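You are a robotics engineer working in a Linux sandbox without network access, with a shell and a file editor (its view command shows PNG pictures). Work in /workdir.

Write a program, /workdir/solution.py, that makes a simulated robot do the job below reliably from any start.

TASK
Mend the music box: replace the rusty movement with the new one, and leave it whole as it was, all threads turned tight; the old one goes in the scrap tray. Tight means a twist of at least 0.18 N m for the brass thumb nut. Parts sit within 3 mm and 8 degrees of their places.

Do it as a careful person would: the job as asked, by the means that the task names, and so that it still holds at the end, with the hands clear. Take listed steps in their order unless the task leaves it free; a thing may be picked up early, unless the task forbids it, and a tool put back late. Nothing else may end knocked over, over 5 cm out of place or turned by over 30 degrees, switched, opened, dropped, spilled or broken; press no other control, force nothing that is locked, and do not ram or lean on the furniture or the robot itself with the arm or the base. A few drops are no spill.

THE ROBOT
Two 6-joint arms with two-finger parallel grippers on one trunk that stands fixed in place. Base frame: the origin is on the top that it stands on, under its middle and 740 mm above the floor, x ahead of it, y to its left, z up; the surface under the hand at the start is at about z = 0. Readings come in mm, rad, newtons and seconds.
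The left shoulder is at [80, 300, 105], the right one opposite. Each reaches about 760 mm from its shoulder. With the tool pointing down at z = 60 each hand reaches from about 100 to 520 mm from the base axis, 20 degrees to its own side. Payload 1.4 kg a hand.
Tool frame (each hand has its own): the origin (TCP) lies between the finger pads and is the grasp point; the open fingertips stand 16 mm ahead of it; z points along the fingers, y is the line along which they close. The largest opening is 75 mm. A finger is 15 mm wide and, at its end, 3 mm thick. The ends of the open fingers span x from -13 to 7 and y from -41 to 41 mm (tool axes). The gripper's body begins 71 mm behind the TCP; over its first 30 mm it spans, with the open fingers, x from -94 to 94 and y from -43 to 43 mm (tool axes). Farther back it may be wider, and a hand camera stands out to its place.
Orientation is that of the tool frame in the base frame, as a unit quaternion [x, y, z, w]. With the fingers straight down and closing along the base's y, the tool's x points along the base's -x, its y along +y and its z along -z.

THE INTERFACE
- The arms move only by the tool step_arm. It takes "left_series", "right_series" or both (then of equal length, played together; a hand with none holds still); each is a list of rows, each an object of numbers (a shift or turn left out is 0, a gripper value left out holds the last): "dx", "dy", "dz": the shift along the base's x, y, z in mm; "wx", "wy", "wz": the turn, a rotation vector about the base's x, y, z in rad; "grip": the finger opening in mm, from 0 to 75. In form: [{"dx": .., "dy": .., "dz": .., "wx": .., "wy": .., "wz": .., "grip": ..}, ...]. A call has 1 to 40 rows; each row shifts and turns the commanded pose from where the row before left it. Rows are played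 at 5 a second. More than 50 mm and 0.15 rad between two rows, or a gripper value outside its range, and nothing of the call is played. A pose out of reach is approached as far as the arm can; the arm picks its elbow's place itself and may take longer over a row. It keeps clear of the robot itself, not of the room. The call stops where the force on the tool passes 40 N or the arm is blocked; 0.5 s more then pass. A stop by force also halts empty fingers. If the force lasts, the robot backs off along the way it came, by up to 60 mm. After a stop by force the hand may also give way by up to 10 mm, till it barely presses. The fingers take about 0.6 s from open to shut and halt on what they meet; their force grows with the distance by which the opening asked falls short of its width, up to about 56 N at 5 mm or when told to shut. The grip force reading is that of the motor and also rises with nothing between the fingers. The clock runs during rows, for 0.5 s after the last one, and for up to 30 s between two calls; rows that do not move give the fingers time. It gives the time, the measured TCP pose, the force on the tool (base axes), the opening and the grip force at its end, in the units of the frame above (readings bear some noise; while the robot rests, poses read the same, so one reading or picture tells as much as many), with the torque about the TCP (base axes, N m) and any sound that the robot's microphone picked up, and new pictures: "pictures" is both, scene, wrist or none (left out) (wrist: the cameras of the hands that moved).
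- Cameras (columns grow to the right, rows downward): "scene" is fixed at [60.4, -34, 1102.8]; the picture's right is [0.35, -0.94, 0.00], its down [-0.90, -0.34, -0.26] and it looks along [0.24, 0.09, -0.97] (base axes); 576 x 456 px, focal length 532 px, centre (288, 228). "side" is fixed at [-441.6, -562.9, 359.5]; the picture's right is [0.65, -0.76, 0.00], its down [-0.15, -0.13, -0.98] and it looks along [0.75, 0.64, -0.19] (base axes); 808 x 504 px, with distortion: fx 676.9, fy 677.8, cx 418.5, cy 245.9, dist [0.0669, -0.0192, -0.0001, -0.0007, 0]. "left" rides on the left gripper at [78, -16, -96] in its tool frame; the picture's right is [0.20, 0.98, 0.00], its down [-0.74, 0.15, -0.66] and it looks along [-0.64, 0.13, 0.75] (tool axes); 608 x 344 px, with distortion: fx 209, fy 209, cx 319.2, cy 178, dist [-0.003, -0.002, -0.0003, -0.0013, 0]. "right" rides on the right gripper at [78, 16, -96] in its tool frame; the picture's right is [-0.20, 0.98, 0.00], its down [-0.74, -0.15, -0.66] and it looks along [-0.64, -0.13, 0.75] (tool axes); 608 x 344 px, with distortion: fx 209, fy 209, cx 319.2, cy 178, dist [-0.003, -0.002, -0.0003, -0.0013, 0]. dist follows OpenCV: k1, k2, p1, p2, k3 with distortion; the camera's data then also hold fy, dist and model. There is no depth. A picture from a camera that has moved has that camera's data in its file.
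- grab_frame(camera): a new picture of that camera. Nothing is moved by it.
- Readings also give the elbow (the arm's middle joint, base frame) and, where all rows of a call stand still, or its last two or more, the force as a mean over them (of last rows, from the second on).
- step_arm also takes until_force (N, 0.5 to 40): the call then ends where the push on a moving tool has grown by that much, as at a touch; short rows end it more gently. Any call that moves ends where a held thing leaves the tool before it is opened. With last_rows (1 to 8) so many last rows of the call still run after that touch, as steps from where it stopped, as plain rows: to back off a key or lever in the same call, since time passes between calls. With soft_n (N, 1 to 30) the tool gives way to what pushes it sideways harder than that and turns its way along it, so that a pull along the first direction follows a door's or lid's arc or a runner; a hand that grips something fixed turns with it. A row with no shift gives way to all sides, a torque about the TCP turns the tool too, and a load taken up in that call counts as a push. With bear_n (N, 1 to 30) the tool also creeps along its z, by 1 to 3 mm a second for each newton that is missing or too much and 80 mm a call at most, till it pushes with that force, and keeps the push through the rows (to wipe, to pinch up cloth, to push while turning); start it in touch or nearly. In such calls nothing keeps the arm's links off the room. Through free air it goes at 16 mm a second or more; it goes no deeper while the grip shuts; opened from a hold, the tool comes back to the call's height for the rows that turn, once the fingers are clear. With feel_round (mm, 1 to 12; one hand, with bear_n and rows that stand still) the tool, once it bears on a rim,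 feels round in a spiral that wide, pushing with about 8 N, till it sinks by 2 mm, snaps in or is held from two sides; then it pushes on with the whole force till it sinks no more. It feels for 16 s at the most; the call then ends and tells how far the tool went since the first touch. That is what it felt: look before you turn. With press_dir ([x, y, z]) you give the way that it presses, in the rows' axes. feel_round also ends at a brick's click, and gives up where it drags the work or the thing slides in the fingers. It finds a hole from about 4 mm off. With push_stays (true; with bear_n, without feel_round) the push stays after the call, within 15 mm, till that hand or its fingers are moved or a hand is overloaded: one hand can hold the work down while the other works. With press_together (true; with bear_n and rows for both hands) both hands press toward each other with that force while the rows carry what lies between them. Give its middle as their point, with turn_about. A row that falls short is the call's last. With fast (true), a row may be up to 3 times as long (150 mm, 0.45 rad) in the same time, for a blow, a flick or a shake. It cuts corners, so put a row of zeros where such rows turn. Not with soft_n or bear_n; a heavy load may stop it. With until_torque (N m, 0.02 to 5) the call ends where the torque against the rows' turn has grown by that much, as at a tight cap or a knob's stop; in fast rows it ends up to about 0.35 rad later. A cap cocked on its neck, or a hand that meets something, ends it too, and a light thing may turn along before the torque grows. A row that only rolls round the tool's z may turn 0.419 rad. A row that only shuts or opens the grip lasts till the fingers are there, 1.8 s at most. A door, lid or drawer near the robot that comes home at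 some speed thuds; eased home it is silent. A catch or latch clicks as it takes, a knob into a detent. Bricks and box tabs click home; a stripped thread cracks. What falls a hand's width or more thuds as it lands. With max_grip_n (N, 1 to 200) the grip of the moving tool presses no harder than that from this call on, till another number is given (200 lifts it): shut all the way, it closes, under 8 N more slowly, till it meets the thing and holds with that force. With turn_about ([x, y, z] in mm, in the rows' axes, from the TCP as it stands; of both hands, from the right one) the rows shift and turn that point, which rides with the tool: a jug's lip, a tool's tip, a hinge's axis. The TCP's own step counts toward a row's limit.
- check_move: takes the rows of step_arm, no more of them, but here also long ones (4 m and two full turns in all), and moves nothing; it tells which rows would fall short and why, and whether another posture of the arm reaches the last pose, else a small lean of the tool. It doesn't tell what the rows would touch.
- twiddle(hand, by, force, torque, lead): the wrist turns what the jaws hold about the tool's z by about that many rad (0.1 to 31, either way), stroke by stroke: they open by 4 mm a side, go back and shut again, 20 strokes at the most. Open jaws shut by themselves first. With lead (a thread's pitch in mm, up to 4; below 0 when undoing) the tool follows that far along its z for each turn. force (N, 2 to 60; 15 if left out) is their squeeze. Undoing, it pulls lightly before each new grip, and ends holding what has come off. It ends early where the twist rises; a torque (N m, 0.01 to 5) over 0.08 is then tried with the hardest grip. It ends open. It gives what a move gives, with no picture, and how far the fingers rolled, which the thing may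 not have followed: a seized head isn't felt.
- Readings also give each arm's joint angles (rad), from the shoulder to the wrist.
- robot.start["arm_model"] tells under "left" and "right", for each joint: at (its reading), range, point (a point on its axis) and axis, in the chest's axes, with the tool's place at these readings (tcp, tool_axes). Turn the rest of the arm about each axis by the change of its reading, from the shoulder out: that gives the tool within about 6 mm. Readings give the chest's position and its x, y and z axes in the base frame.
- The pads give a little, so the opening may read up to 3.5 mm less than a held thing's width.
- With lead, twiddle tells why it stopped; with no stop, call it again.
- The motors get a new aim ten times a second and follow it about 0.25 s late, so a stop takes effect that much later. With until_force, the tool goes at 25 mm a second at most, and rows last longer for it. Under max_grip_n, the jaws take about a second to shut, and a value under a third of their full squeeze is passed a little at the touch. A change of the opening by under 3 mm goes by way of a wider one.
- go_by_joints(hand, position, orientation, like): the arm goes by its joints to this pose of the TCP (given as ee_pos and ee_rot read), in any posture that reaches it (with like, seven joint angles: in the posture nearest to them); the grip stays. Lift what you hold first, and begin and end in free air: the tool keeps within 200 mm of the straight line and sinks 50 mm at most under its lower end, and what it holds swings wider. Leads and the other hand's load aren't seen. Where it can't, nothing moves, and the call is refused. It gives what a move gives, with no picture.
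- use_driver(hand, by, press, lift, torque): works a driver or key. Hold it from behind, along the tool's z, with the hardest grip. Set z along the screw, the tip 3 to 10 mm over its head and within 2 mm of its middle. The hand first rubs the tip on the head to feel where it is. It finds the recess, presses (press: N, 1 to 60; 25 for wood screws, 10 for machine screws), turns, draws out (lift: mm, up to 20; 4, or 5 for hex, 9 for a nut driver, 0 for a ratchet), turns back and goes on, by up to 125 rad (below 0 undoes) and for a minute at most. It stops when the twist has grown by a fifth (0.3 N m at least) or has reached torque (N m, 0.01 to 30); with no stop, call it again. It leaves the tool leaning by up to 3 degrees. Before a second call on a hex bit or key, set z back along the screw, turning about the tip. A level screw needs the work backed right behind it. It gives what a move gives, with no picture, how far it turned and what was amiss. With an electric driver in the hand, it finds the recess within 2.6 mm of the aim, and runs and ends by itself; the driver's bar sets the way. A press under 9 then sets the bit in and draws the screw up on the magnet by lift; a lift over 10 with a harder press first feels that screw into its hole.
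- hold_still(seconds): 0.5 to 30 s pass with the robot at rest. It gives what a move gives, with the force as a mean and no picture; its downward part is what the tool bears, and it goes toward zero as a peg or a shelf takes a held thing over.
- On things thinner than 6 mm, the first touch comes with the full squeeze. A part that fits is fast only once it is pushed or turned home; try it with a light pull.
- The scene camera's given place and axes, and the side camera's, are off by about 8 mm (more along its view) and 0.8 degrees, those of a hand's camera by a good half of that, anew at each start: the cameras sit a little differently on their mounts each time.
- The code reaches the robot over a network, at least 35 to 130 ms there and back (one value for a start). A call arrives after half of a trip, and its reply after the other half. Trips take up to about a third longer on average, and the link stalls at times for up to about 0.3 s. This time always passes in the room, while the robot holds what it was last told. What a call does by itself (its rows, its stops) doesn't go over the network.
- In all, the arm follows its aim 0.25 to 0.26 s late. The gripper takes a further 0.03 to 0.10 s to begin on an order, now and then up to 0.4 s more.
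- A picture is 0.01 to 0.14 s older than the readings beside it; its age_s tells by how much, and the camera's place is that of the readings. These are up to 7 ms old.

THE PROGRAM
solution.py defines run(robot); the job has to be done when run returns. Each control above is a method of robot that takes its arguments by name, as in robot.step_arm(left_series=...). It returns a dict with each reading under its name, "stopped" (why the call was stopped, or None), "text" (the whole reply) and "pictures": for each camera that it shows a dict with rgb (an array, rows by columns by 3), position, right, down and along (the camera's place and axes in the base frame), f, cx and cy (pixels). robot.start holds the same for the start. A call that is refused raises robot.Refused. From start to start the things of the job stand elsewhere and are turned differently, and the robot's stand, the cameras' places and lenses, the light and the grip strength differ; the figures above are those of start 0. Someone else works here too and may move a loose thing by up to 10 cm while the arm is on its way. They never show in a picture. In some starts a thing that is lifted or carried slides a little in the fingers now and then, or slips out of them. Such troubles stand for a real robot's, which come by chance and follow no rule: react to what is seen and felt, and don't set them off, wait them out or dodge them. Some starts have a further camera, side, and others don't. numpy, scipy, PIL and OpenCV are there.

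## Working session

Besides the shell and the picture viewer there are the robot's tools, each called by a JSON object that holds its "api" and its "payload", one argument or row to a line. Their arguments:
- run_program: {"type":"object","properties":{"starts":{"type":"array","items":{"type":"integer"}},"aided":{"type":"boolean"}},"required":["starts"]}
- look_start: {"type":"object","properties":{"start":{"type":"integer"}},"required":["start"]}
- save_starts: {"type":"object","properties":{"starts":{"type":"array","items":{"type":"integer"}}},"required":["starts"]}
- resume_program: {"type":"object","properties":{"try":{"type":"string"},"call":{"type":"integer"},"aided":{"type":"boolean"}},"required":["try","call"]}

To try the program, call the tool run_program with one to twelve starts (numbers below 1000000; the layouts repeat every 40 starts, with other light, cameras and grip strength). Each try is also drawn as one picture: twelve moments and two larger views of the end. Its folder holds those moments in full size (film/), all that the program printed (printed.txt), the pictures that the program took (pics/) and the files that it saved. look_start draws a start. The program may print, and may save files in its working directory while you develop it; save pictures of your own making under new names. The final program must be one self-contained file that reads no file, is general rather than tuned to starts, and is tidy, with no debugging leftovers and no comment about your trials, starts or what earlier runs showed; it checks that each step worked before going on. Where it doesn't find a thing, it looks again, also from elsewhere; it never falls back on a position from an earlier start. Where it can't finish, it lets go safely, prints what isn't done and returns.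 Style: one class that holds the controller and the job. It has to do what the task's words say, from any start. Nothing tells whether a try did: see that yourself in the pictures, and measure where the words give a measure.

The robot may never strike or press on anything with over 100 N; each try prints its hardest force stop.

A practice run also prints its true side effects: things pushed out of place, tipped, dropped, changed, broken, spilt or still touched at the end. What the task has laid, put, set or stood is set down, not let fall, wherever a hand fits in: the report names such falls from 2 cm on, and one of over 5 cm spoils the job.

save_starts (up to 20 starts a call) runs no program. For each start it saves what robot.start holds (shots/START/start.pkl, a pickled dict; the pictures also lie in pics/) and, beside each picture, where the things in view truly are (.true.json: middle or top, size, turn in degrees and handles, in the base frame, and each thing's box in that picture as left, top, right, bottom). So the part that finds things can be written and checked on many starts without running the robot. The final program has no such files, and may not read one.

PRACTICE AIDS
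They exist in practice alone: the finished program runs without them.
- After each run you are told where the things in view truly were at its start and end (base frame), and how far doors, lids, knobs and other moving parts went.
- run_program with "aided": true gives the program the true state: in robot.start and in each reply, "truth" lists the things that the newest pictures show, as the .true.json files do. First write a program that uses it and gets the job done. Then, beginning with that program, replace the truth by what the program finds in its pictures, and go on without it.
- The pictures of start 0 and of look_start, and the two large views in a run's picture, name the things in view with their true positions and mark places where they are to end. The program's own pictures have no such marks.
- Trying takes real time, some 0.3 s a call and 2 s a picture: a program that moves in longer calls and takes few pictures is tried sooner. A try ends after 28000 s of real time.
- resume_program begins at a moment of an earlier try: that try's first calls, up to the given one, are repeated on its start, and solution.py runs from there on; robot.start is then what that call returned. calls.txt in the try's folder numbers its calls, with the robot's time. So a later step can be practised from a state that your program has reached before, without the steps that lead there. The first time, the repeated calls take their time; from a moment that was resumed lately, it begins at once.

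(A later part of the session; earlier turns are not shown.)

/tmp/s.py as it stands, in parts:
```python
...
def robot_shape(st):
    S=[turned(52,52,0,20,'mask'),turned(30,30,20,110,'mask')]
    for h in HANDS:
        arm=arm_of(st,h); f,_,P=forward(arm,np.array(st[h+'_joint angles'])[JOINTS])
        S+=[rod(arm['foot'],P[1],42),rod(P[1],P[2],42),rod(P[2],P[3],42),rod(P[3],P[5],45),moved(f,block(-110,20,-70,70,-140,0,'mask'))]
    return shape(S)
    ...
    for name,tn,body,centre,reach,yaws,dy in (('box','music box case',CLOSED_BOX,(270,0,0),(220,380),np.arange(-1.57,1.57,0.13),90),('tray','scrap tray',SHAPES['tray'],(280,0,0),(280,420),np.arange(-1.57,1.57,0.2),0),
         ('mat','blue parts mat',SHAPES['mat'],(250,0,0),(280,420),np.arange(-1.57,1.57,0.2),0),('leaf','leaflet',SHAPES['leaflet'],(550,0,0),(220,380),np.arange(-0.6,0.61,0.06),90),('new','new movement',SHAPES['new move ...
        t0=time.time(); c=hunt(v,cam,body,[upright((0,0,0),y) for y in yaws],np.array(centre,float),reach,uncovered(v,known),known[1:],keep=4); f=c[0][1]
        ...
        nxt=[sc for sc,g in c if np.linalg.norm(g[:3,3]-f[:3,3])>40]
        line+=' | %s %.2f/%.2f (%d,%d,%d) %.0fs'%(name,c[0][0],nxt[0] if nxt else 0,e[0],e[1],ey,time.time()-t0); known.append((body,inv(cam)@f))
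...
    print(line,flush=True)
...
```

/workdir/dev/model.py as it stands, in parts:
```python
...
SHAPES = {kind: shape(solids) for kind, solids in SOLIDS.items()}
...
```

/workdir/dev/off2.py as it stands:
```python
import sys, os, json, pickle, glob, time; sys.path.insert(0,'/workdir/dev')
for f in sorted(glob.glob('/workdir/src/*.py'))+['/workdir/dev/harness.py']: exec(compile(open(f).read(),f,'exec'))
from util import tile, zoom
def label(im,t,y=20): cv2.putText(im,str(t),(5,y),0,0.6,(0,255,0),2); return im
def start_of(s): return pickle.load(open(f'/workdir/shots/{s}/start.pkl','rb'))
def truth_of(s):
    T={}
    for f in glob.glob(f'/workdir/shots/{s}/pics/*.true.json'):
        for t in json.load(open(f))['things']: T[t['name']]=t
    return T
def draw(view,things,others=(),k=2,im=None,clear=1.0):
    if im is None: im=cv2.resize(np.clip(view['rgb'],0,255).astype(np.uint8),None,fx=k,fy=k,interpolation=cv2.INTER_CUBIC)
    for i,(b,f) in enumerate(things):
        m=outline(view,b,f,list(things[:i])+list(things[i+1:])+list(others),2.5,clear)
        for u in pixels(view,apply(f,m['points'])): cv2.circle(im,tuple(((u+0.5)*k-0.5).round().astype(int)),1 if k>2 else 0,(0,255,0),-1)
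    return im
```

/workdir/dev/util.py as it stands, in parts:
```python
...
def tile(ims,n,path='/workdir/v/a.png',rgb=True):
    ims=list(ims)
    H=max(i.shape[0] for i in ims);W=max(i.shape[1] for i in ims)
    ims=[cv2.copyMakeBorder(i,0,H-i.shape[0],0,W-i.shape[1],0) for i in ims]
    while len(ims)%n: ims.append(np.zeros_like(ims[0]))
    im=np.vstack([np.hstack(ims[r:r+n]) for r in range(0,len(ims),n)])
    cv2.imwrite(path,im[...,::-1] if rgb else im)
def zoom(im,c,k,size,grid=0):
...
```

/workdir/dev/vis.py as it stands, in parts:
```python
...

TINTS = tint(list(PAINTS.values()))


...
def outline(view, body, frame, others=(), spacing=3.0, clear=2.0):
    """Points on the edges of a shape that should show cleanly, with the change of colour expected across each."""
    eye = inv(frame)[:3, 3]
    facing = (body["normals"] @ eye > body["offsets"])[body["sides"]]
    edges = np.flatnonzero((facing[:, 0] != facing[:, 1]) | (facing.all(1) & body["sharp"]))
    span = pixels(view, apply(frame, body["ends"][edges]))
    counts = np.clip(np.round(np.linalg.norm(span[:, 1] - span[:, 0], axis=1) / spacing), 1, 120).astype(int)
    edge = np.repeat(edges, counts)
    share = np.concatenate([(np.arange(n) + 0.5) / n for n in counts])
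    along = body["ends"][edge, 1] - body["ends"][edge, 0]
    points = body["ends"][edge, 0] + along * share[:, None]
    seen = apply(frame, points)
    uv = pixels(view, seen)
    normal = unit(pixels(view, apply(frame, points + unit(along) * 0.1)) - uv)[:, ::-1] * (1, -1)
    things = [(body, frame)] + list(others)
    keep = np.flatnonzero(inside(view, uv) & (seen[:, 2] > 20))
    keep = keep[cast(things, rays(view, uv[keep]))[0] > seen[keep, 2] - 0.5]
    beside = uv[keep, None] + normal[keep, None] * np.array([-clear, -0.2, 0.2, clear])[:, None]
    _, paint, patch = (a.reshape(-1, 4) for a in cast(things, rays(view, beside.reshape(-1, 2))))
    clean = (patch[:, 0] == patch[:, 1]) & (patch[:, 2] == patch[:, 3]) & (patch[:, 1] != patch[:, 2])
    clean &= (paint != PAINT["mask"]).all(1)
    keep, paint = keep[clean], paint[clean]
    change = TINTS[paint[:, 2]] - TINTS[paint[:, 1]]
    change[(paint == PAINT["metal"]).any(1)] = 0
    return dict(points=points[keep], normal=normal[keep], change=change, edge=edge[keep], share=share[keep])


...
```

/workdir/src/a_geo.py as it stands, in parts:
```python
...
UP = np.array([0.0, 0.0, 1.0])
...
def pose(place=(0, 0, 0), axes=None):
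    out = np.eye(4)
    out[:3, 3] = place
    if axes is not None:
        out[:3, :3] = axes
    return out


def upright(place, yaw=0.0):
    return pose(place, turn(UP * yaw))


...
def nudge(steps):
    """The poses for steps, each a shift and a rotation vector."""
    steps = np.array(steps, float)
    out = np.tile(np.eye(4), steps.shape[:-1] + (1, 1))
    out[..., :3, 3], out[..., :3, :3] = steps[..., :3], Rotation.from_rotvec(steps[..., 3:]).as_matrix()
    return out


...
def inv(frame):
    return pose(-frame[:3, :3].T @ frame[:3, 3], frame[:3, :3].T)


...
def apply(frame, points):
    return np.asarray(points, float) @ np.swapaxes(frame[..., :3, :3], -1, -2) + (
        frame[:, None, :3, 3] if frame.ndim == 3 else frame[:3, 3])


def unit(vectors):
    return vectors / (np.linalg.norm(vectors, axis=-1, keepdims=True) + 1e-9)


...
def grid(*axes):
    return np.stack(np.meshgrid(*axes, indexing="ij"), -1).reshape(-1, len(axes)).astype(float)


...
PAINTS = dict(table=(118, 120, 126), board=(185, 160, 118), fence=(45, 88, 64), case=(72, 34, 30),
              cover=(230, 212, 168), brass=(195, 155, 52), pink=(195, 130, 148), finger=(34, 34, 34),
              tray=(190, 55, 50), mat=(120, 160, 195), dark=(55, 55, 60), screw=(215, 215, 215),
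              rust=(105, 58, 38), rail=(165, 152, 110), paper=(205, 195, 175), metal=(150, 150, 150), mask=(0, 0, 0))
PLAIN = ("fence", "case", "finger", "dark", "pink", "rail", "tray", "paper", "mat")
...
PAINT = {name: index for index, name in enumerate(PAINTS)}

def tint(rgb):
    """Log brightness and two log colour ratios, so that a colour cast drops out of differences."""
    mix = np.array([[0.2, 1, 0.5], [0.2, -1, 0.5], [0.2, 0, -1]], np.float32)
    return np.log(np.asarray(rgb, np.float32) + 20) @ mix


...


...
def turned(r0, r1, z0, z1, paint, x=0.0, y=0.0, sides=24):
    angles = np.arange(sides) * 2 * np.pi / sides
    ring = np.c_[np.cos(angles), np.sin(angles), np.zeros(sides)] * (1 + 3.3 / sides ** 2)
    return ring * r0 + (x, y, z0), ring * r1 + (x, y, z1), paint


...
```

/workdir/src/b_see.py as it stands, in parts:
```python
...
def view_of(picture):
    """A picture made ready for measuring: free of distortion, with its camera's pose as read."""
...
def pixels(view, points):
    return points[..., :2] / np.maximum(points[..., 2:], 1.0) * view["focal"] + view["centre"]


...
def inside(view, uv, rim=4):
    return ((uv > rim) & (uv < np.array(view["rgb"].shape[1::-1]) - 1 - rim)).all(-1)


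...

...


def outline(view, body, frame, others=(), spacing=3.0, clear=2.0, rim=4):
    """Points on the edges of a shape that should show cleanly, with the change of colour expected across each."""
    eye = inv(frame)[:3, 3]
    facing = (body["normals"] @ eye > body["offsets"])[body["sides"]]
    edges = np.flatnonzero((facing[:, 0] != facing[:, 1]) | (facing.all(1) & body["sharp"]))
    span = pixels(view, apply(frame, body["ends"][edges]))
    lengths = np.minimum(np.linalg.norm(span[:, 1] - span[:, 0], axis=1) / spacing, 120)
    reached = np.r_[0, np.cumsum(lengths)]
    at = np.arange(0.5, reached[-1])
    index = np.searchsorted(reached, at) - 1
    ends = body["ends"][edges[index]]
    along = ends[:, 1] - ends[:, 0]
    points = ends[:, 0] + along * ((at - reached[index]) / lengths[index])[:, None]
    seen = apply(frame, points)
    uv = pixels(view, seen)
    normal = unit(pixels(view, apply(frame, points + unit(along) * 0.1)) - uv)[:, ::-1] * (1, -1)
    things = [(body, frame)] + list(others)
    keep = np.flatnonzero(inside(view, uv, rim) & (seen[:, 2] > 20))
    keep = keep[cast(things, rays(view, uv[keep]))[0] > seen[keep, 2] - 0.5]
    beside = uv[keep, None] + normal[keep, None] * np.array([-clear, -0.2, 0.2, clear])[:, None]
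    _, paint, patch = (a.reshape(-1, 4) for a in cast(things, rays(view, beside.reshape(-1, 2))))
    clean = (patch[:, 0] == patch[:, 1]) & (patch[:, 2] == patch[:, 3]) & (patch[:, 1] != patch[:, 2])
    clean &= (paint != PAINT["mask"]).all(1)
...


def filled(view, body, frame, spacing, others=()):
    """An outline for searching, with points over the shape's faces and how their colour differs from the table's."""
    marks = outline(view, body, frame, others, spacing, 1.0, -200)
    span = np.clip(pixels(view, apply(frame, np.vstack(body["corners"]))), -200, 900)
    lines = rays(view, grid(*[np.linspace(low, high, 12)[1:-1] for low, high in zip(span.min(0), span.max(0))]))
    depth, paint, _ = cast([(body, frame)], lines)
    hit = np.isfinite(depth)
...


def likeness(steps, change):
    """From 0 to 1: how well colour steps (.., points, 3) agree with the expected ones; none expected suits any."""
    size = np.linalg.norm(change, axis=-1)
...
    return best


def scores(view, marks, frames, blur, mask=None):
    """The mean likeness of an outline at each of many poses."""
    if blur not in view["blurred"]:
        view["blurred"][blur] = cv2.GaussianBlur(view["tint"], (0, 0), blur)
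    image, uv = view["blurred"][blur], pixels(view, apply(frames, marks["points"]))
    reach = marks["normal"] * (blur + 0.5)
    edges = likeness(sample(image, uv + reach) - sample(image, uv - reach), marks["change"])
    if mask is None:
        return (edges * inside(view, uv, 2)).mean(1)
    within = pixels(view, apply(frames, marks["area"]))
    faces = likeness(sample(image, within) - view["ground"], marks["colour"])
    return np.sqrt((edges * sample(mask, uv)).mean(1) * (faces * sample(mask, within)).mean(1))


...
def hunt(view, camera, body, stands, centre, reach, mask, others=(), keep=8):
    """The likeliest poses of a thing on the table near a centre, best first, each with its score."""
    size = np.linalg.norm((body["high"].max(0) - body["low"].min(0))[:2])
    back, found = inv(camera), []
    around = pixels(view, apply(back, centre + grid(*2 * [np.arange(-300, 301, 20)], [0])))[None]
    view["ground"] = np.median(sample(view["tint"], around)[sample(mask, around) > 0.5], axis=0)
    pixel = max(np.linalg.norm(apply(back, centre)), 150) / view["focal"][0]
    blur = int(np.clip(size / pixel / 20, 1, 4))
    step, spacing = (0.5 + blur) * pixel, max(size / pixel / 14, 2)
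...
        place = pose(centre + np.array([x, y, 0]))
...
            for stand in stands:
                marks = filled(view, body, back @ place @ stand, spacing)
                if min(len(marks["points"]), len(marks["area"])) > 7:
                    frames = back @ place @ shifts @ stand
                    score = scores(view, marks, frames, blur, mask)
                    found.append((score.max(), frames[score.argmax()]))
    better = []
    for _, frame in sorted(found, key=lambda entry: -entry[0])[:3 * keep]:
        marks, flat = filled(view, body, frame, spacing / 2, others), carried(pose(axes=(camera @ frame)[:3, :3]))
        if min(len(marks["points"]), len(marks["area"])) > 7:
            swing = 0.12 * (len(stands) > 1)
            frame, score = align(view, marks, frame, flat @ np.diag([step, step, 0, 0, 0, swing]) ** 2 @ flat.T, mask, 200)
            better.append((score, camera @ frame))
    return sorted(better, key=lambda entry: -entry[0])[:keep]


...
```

View /workdir/v/a.png

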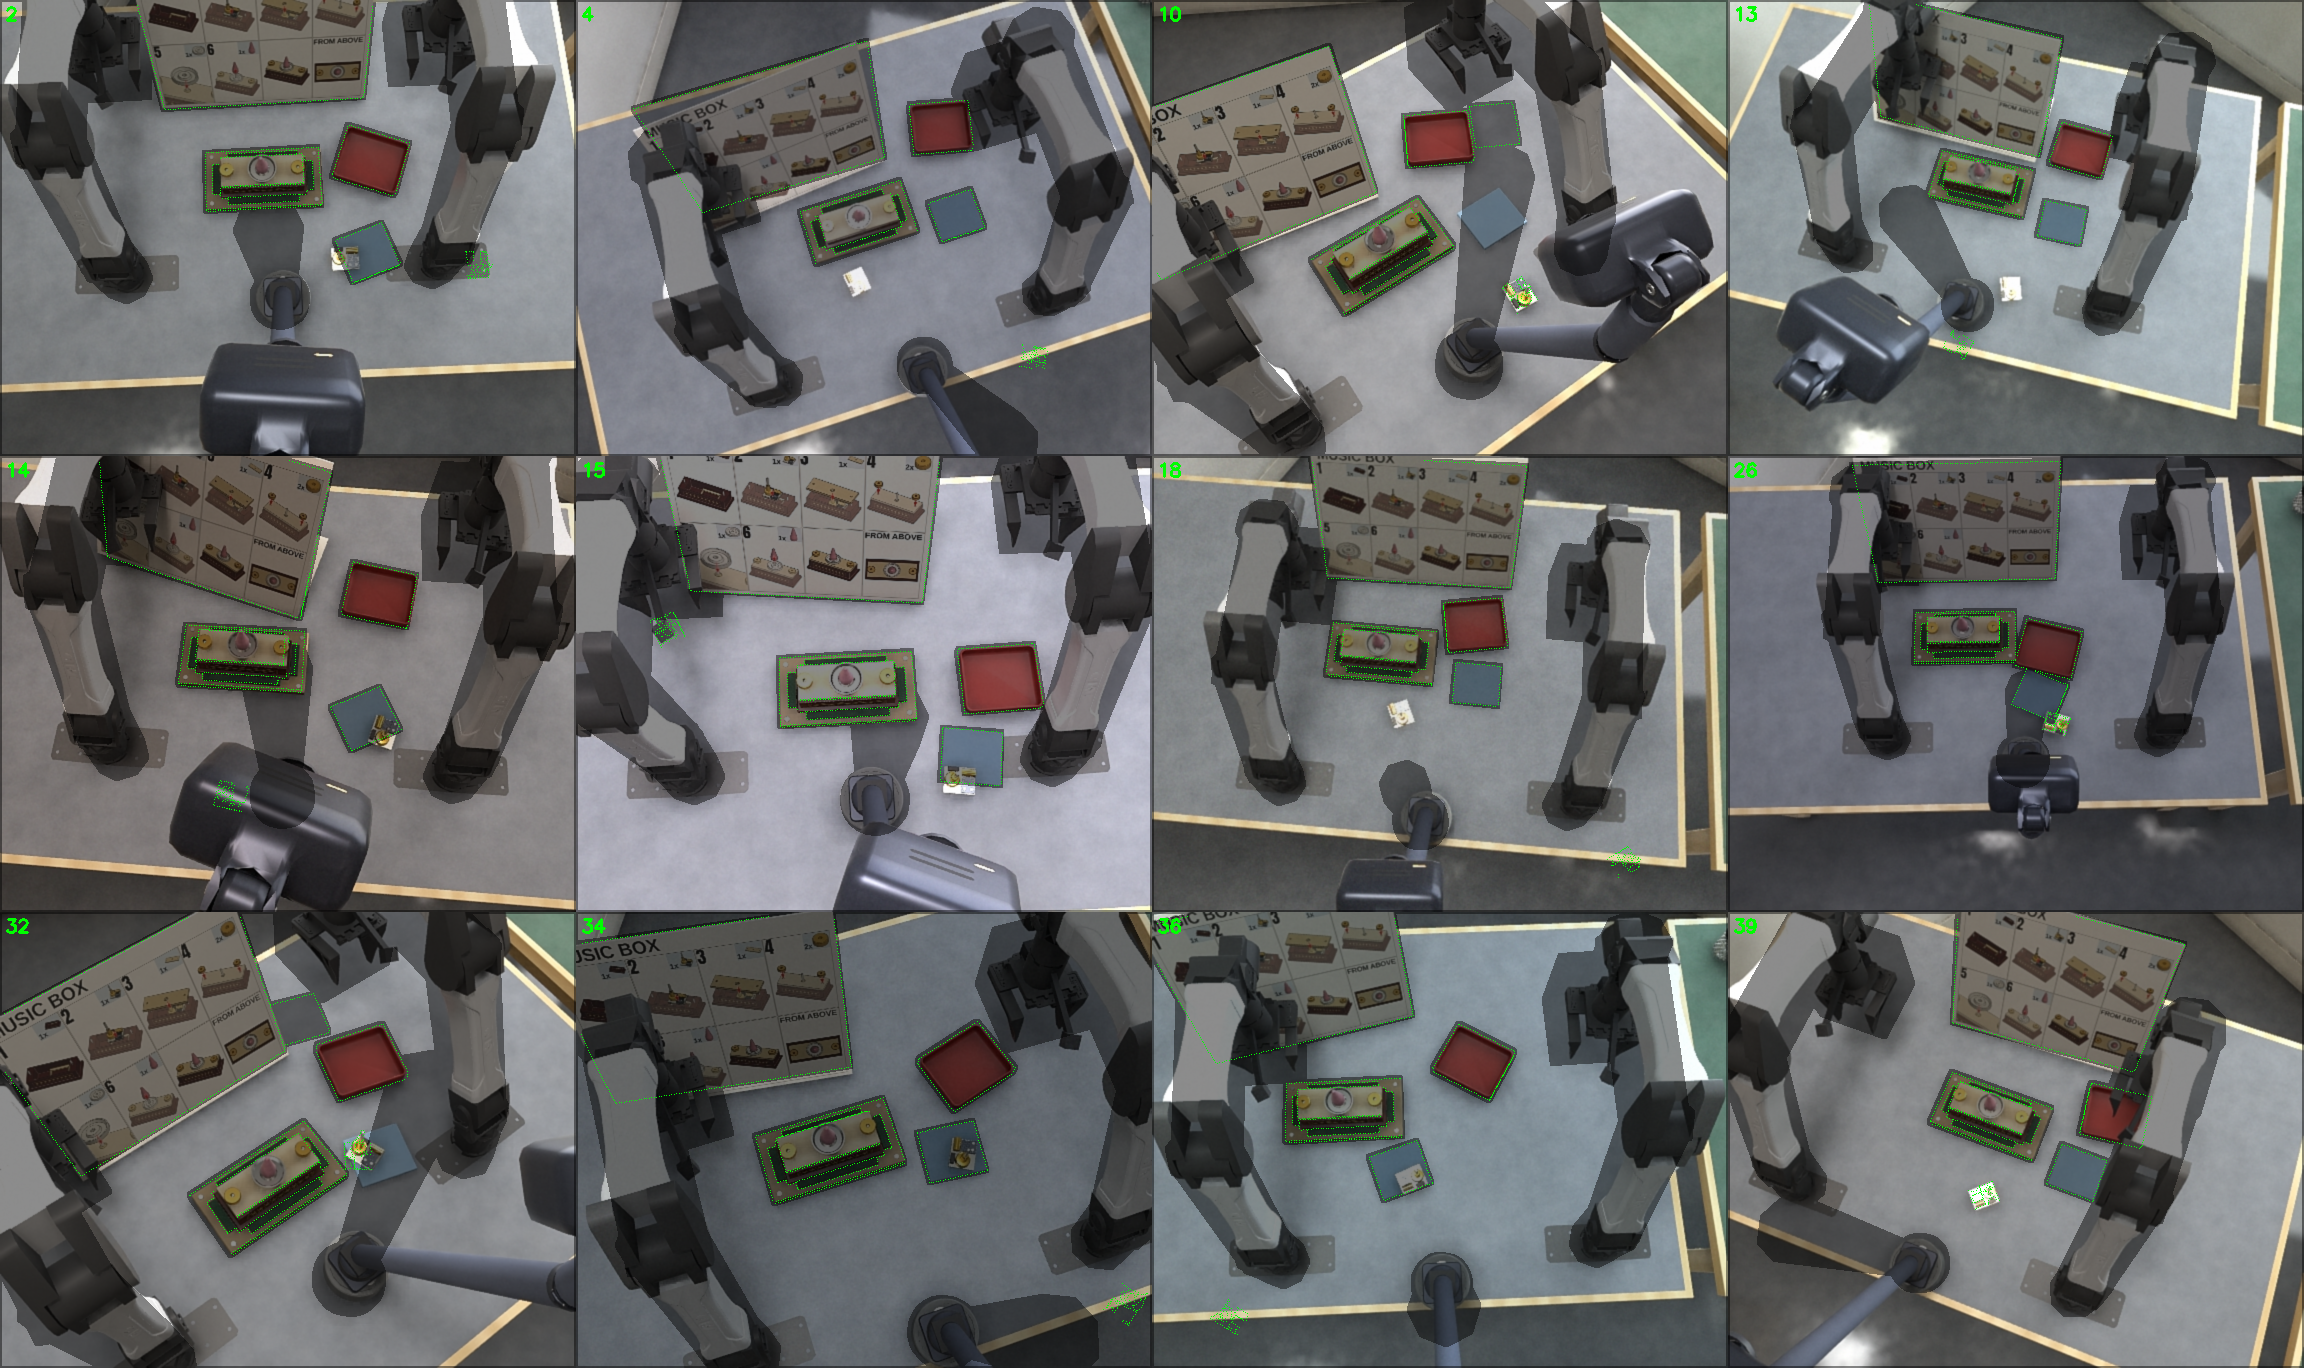

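```bash
cd /workdir; python3 - <<'E'
s=open('src/a_geo.py').read()
s=s.replace('''TINTS = tint(list(PAINTS.values()))
''','''TINTS = tint([list(PAINTS.values()), [(250, 250, 245) if name in SHINY else rgb for name, rgb in PAINTS.items()]])
''').replace('''PAINT = {name''','''SHINY = ("brass", "metal", "screw", "cover")
PAINT = {name''')
open('src/a_geo.py','w').write(s)
s=open('src/b_see.py').read()
s=s.replace('''    keep, paint = keep[clean], paint[clean]
    change = TINTS[paint[:, 2]] - TINTS[paint[:, 1]]
    change[(paint == PAINT["metal"]).any(1)] = 0
    return dict(points=points[keep], normal=normal[keep], change=change)
''','''    keep = keep[clean]
    return dict(points=points[keep], normal=normal[keep], change=contrast(paint[clean, 1], paint[clean, 2]))
''')
s=s.replace('''    change = (TINTS[paint[hit]] - TINTS[PAINT["table"]]) * (paint[hit] != PAINT["metal"])[:, None]
    return dict(marks, area=apply(inv(frame), lines[hit] * depth[hit, None]), colour=change)
''','''    return dict(marks, area=apply(inv(frame), lines[hit] * depth[hit, None]), colour=contrast([PAINT["table"]], paint[hit]))
''')
s=s.replace('''def outline(view''','''def contrast(one, other):
    """The change of colour from one paint to another, in plain light and in glare; bare metal may show any."""
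    change = TINTS[:, other] - TINTS[:, one]
    change[0, np.equal(one, PAINT["metal"]) | np.equal(other, PAINT["metal"])] = 0
    return change


def outline(view''')
a=s.index('def likeness('); b=s.index('def scores(')
s=s[:a]+'''def likeness(steps, change):
    """From 0 to 1: how well colour steps (.., points, 3) agree with the expected ones; none expected suits any."""
    size = np.linalg.norm(change, axis=-1)
    total = np.einsum("...i,...i", steps, steps)
    best = 0.5 * np.tanh(np.sqrt(total) / 0.2) * (size[0] <= 0.05)
    for way, length in zip(unit(change), size):
        along = np.einsum("...i,...i", steps, way)
        signed = (along - 0.4 * np.sqrt(np.maximum(total - along ** 2, 0))) / (0.1 + 0.3 * length)
        best = np.maximum(best, np.tanh(signed) * (length > 0.05))
    return best


'''+s[b:]
s=s.replace('''    cell = step * round(min(55 * pixel, 2 * max(reach)) / step)
    shifts = nudge(grid(*2 * [np.arange(-cell / 2, cell / 2, step)], *4 * [[0]]))
    for x, y in grid(*[(np.arange(n) - (n - 1) / 2) * cell for n in np.ceil(2 * np.array(reach) / cell)]):
        place = pose(centre + np.array([x, y, 0]))
        if inside(view, pixels(view, (back @ place)[:3, 3]), -cell / pixel):
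''','''    counts = np.ceil(np.array(reach) / (30 * pixel))
    shifts = nudge(grid(*[np.arange(-half, half, step) for half in reach / counts], *4 * [[0]]))
    for x, y in grid(*[np.arange(1 - n, n, 2) / n for n in counts]) * reach:
        place = pose(centre + np.array([x, y, 0]))
        if inside(view, pixels(view, (back @ place)[:3, 3]), -30):
''')
open('src/b_see.py','w').write(s)
s=open('/tmp/s.py').read()
s=s.replace("rod(np.zeros(3),UP*600,25),turned(52,52,0,20,'mask')","turned(52,52,0,20,'mask'),turned(30,30,20,110,'mask')").replace("known.append((body,inv(cam)@f))","known.append((body,inv(cam)@f))\n        if name=='mat': mat=known.pop()").replace("(250,0,0),(280,420),np.arange(0,6.28","(240,0,0),(265,420),np.arange(0,6.28")
open('/tmp/s.py','w').write(s)
E
export OMP_NUM_THREADS=1 OPENBLAS_NUM_THREADS=1 D=1; python3 /tmp/s.py $(seq 0 19) > /tmp/o1 & python3 /tmp/s.py $(seq 20 39) > /tmp/o2; wait; head -1 /tmp/o1; cat /tmp/o1 /tmp/o2 | sed 's/ [0-9]*s//g; s/\/0.00//g; s/box.*mat/mat/'
```

```text
 0 | box 0.63/0.00 (-10,-13,1) 2s | tray 0.86/0.00 (0,-3,0) 1s | mat 0.64/0.00 (0,-3,179) 1s | leaf 0.31/0.00 (15,-4,2) 1s | new 0.48/0.00 (-1,-5,2) 9s
 0 | mat 0.64 (0,-3,179) | leaf 0.31 (15,-4,2) | new 0.48 (-1,-5,2)
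 1 | mat 0.67 (-2,-4,0) | leaf 0.27 (6,-7,0) | new 0.50 (2,-1,-1)
 2 | mat 0.61 (-3,-4,0) | leaf 0.28 (3,-2,0) | new 0.58 (-2,-1,0)
 3 | mat 0.66 (-1,0,0) | leaf 0.28 (3,-2,0) | new 0.55 (-1,0,0)
 4 | mat 0.67 (-1,2,179) | leaf 0.40/0.40 (30,-5,-6) | new 0.50 (1,0,-176)
 5 | mat 0.68 (-2,-1,0) | leaf 0.32 (2,-2,0) | new 0.51 (0,0,0)
 6 | mat 0.68 (0,-1,0) | leaf 0.30 (2,0,0) | new 0.47 (1,-1,0)
 7 | mat 0.68 (-3,-2,0) | leaf 0.35 (3,-5,0) | new 0.48 (-4,-1,-2)
 8 | mat 0.63 (3,-2,0) | leaf 0.35 (2,6,1) | new 0.47 (4,-4,2)
 9 | mat 0.67 (4,1,0) | leaf 0.37/0.33 (5,5,1) | new 0.44 (5,0,2)
10 | mat 0.69 (-1,0,179) | leaf 0.33 (12,-2,1) | new 0.46 (-1,2,-1)
11 | mat 0.68 (0,0,0) | leaf 0.45 (18,1,0) | new 0.46 (0,-1,0)
12 | mat 0.64 (0,4,0) | leaf 0.55 (1,0,0) | new 0.46 (2,4,-2)
13 | mat 0.68 (0,-1,0) | leaf 0.32 (16,-5,0) | new 0.48 (-2,-4,5)
14 | mat 0.56 (-5,-5,0) | leaf 0.29 (5,-12,-1) | new 0.51 (-4,-6,0)
15 | mat 0.57 (0,-1,1) | leaf 0.32 (2,0,0) | new 0.50 (0,-4,0)
16 | mat 0.62 (0,-4,0) | leaf 0.26 (1,0,0) | new 0.53 (4,-4,-4)
17 | mat 0.67 (0,1,0) | leaf 0.30 (1,0,0) | new 0.55 (2,0,-3)
18 | mat 0.66 (0,-3,-1) | leaf 0.41 (3,-2,0) | new 0.45 (-2,0,3)
19 | mat 0.68 (-1,0,0) | leaf 0.30 (4,-2,0) | new 0.46 (1,0,0)
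20 | mat 0.67 (-3,-5,179) | leaf 0.40 (25,-5,0) | new 0.55 (-1,-1,0)
21 | mat 0.67 (0,0,-178) | leaf 0.31 (0,2,1) | new 0.53 (0,-1,1)
22 | mat 0.67 (0,-1,0) | leaf 0.30 (15,0,0) | new 0.52 (-1,-2,2)
23 | mat 0.67 (1,0,0) | leaf 0.41 (0,1,0) | new 0.47 (0,-1,-1)
24 | mat 0.68 (0,0,0) | leaf 0.40 (19,-2,0) | new 0.52 (0,0,1)
25 | mat 0.68 (-2,-2,179) | leaf 0.40 (18,-9,0) | new 0.57 (-1,0,0)
26 | mat 0.58 (0,0,1) | leaf 0.36 (0,2,1) | new 0.49 (1,2,4)
27 | mat 0.67 (1,1,0) | leaf 0.46 (14,3,0) | new 0.54 (0,0,0)
28 | mat 0.67 (0,1,0) | leaf 0.36 (6,-1,-1) | new 0.46 (1,1,1)
29 | mat 0.65 (3,-2,1) | leaf 0.43 (3,6,0) | new 0.46 (6,-6,-2)
30 | mat 0.67 (0,2,0) | leaf 0.29 (0,0,0) | new 0.54 (2,2,-1)
31 | mat 0.67 (-2,-2,1) | leaf 0.34 (19,-1,0) | new 0.56 (-5,-1,178)
32 | mat 0.52 (1,1,179) | leaf 0.30 (12,-1,0) | new 0.46 (2,-1,-1)
33 | mat 0.67 (1,0,1) | leaf 0.48 (13,2,0) | new 0.44 (1,-2,0)
34 | mat 0.54 (2,0,1) | leaf 0.38 (12,0,1) | new 0.50 (3,-3,1)
35 | mat 0.67 (2,0,0) | leaf 0.35 (0,3,0) | new 0.48 (0,1,0)
36 | mat 0.50 (-1,2,0) | leaf 0.29 (4,-7,0) | new 0.52 (-2,2,-1)
37 | mat 0.69 (1,2,179) | leaf 0.40 (7,1,-1) | new 0.58 (2,0,0)
38 | mat 0.68 (1,3,0) | leaf 0.27 (-2,4,0) | new 0.55 (0,0,1)
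39 | mat 0.67 (1,0,0) | leaf 0.39 (7,2,2) | new 0.50 (1,-1,-2)
```

```bash
cd /workdir; cat > /tmp/l.py <<'E'
exec(open('/workdir/dev/off2.py').read())
ims=[]
for s,off in ((20,(28,7)),(24,(4,26)),(11,(3,3)),(4,(-8,7))):
    st=start_of(s); T=truth_of(s); v=view_of(st['pictures']['scene']); t=T['leaflet']; print(t)
    f=inv(v['frame'])@upright((t['centre'][0]+off[0],t['centre'][1]+off[1],0),np.radians(t['yaw']+90))
    im=draw(v,[(SHAPES['leaflet'],f)],k=3); c=pixels(v,apply(f,(-30,0,130)))*3
    m=filled(v,SHAPES['leaflet'],f,16)
    for u in pixels(v,apply(f,m['points'])): cv2.circle(im,tuple(((u+0.5)*3-0.5).round().astype(int)),4,(255,0,0),1)
    ims.append(zoom(im,c,1,(900,620)))
tile(ims,2)
E
python3 /tmp/l.py
```

```text
{'name': 'leaflet', 'centre': [469.0, 205.0, 133.0], 'size': [420.0, 193.0, 265.0], 'yaw': -80.0, 'tilt': 0, 'foot_top_z': [0.0, 265.0], 'box': [-6, 143, 410, 364]}
{'name': 'leaflet', 'centre': [556.0, 20.0, 133.0], 'size': [420.0, 193.0, 265.0], 'yaw': -91.0, 'tilt': 0, 'foot_top_z': [0.0, 265.0], 'box': [-6, 105, 251, 365]}
{'name': 'leaflet', 'centre': [591.0, 237.0, 133.0], 'size': [420.0, 193.0, 265.0], 'yaw': -93.0, 'tilt': 0, 'foot_top_z': [0.0, 265.0], 'box': [-6, 145, 421, 364]}
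{'name': 'leaflet', 'centre': [532.0, 152.0, 133.0], 'size': [420.0, 193.0, 265.0], 'yaw': -84.0, 'tilt': 0, 'foot_top_z': [0.0, 265.0], 'box': [-6, 124, 376, 364]}
```

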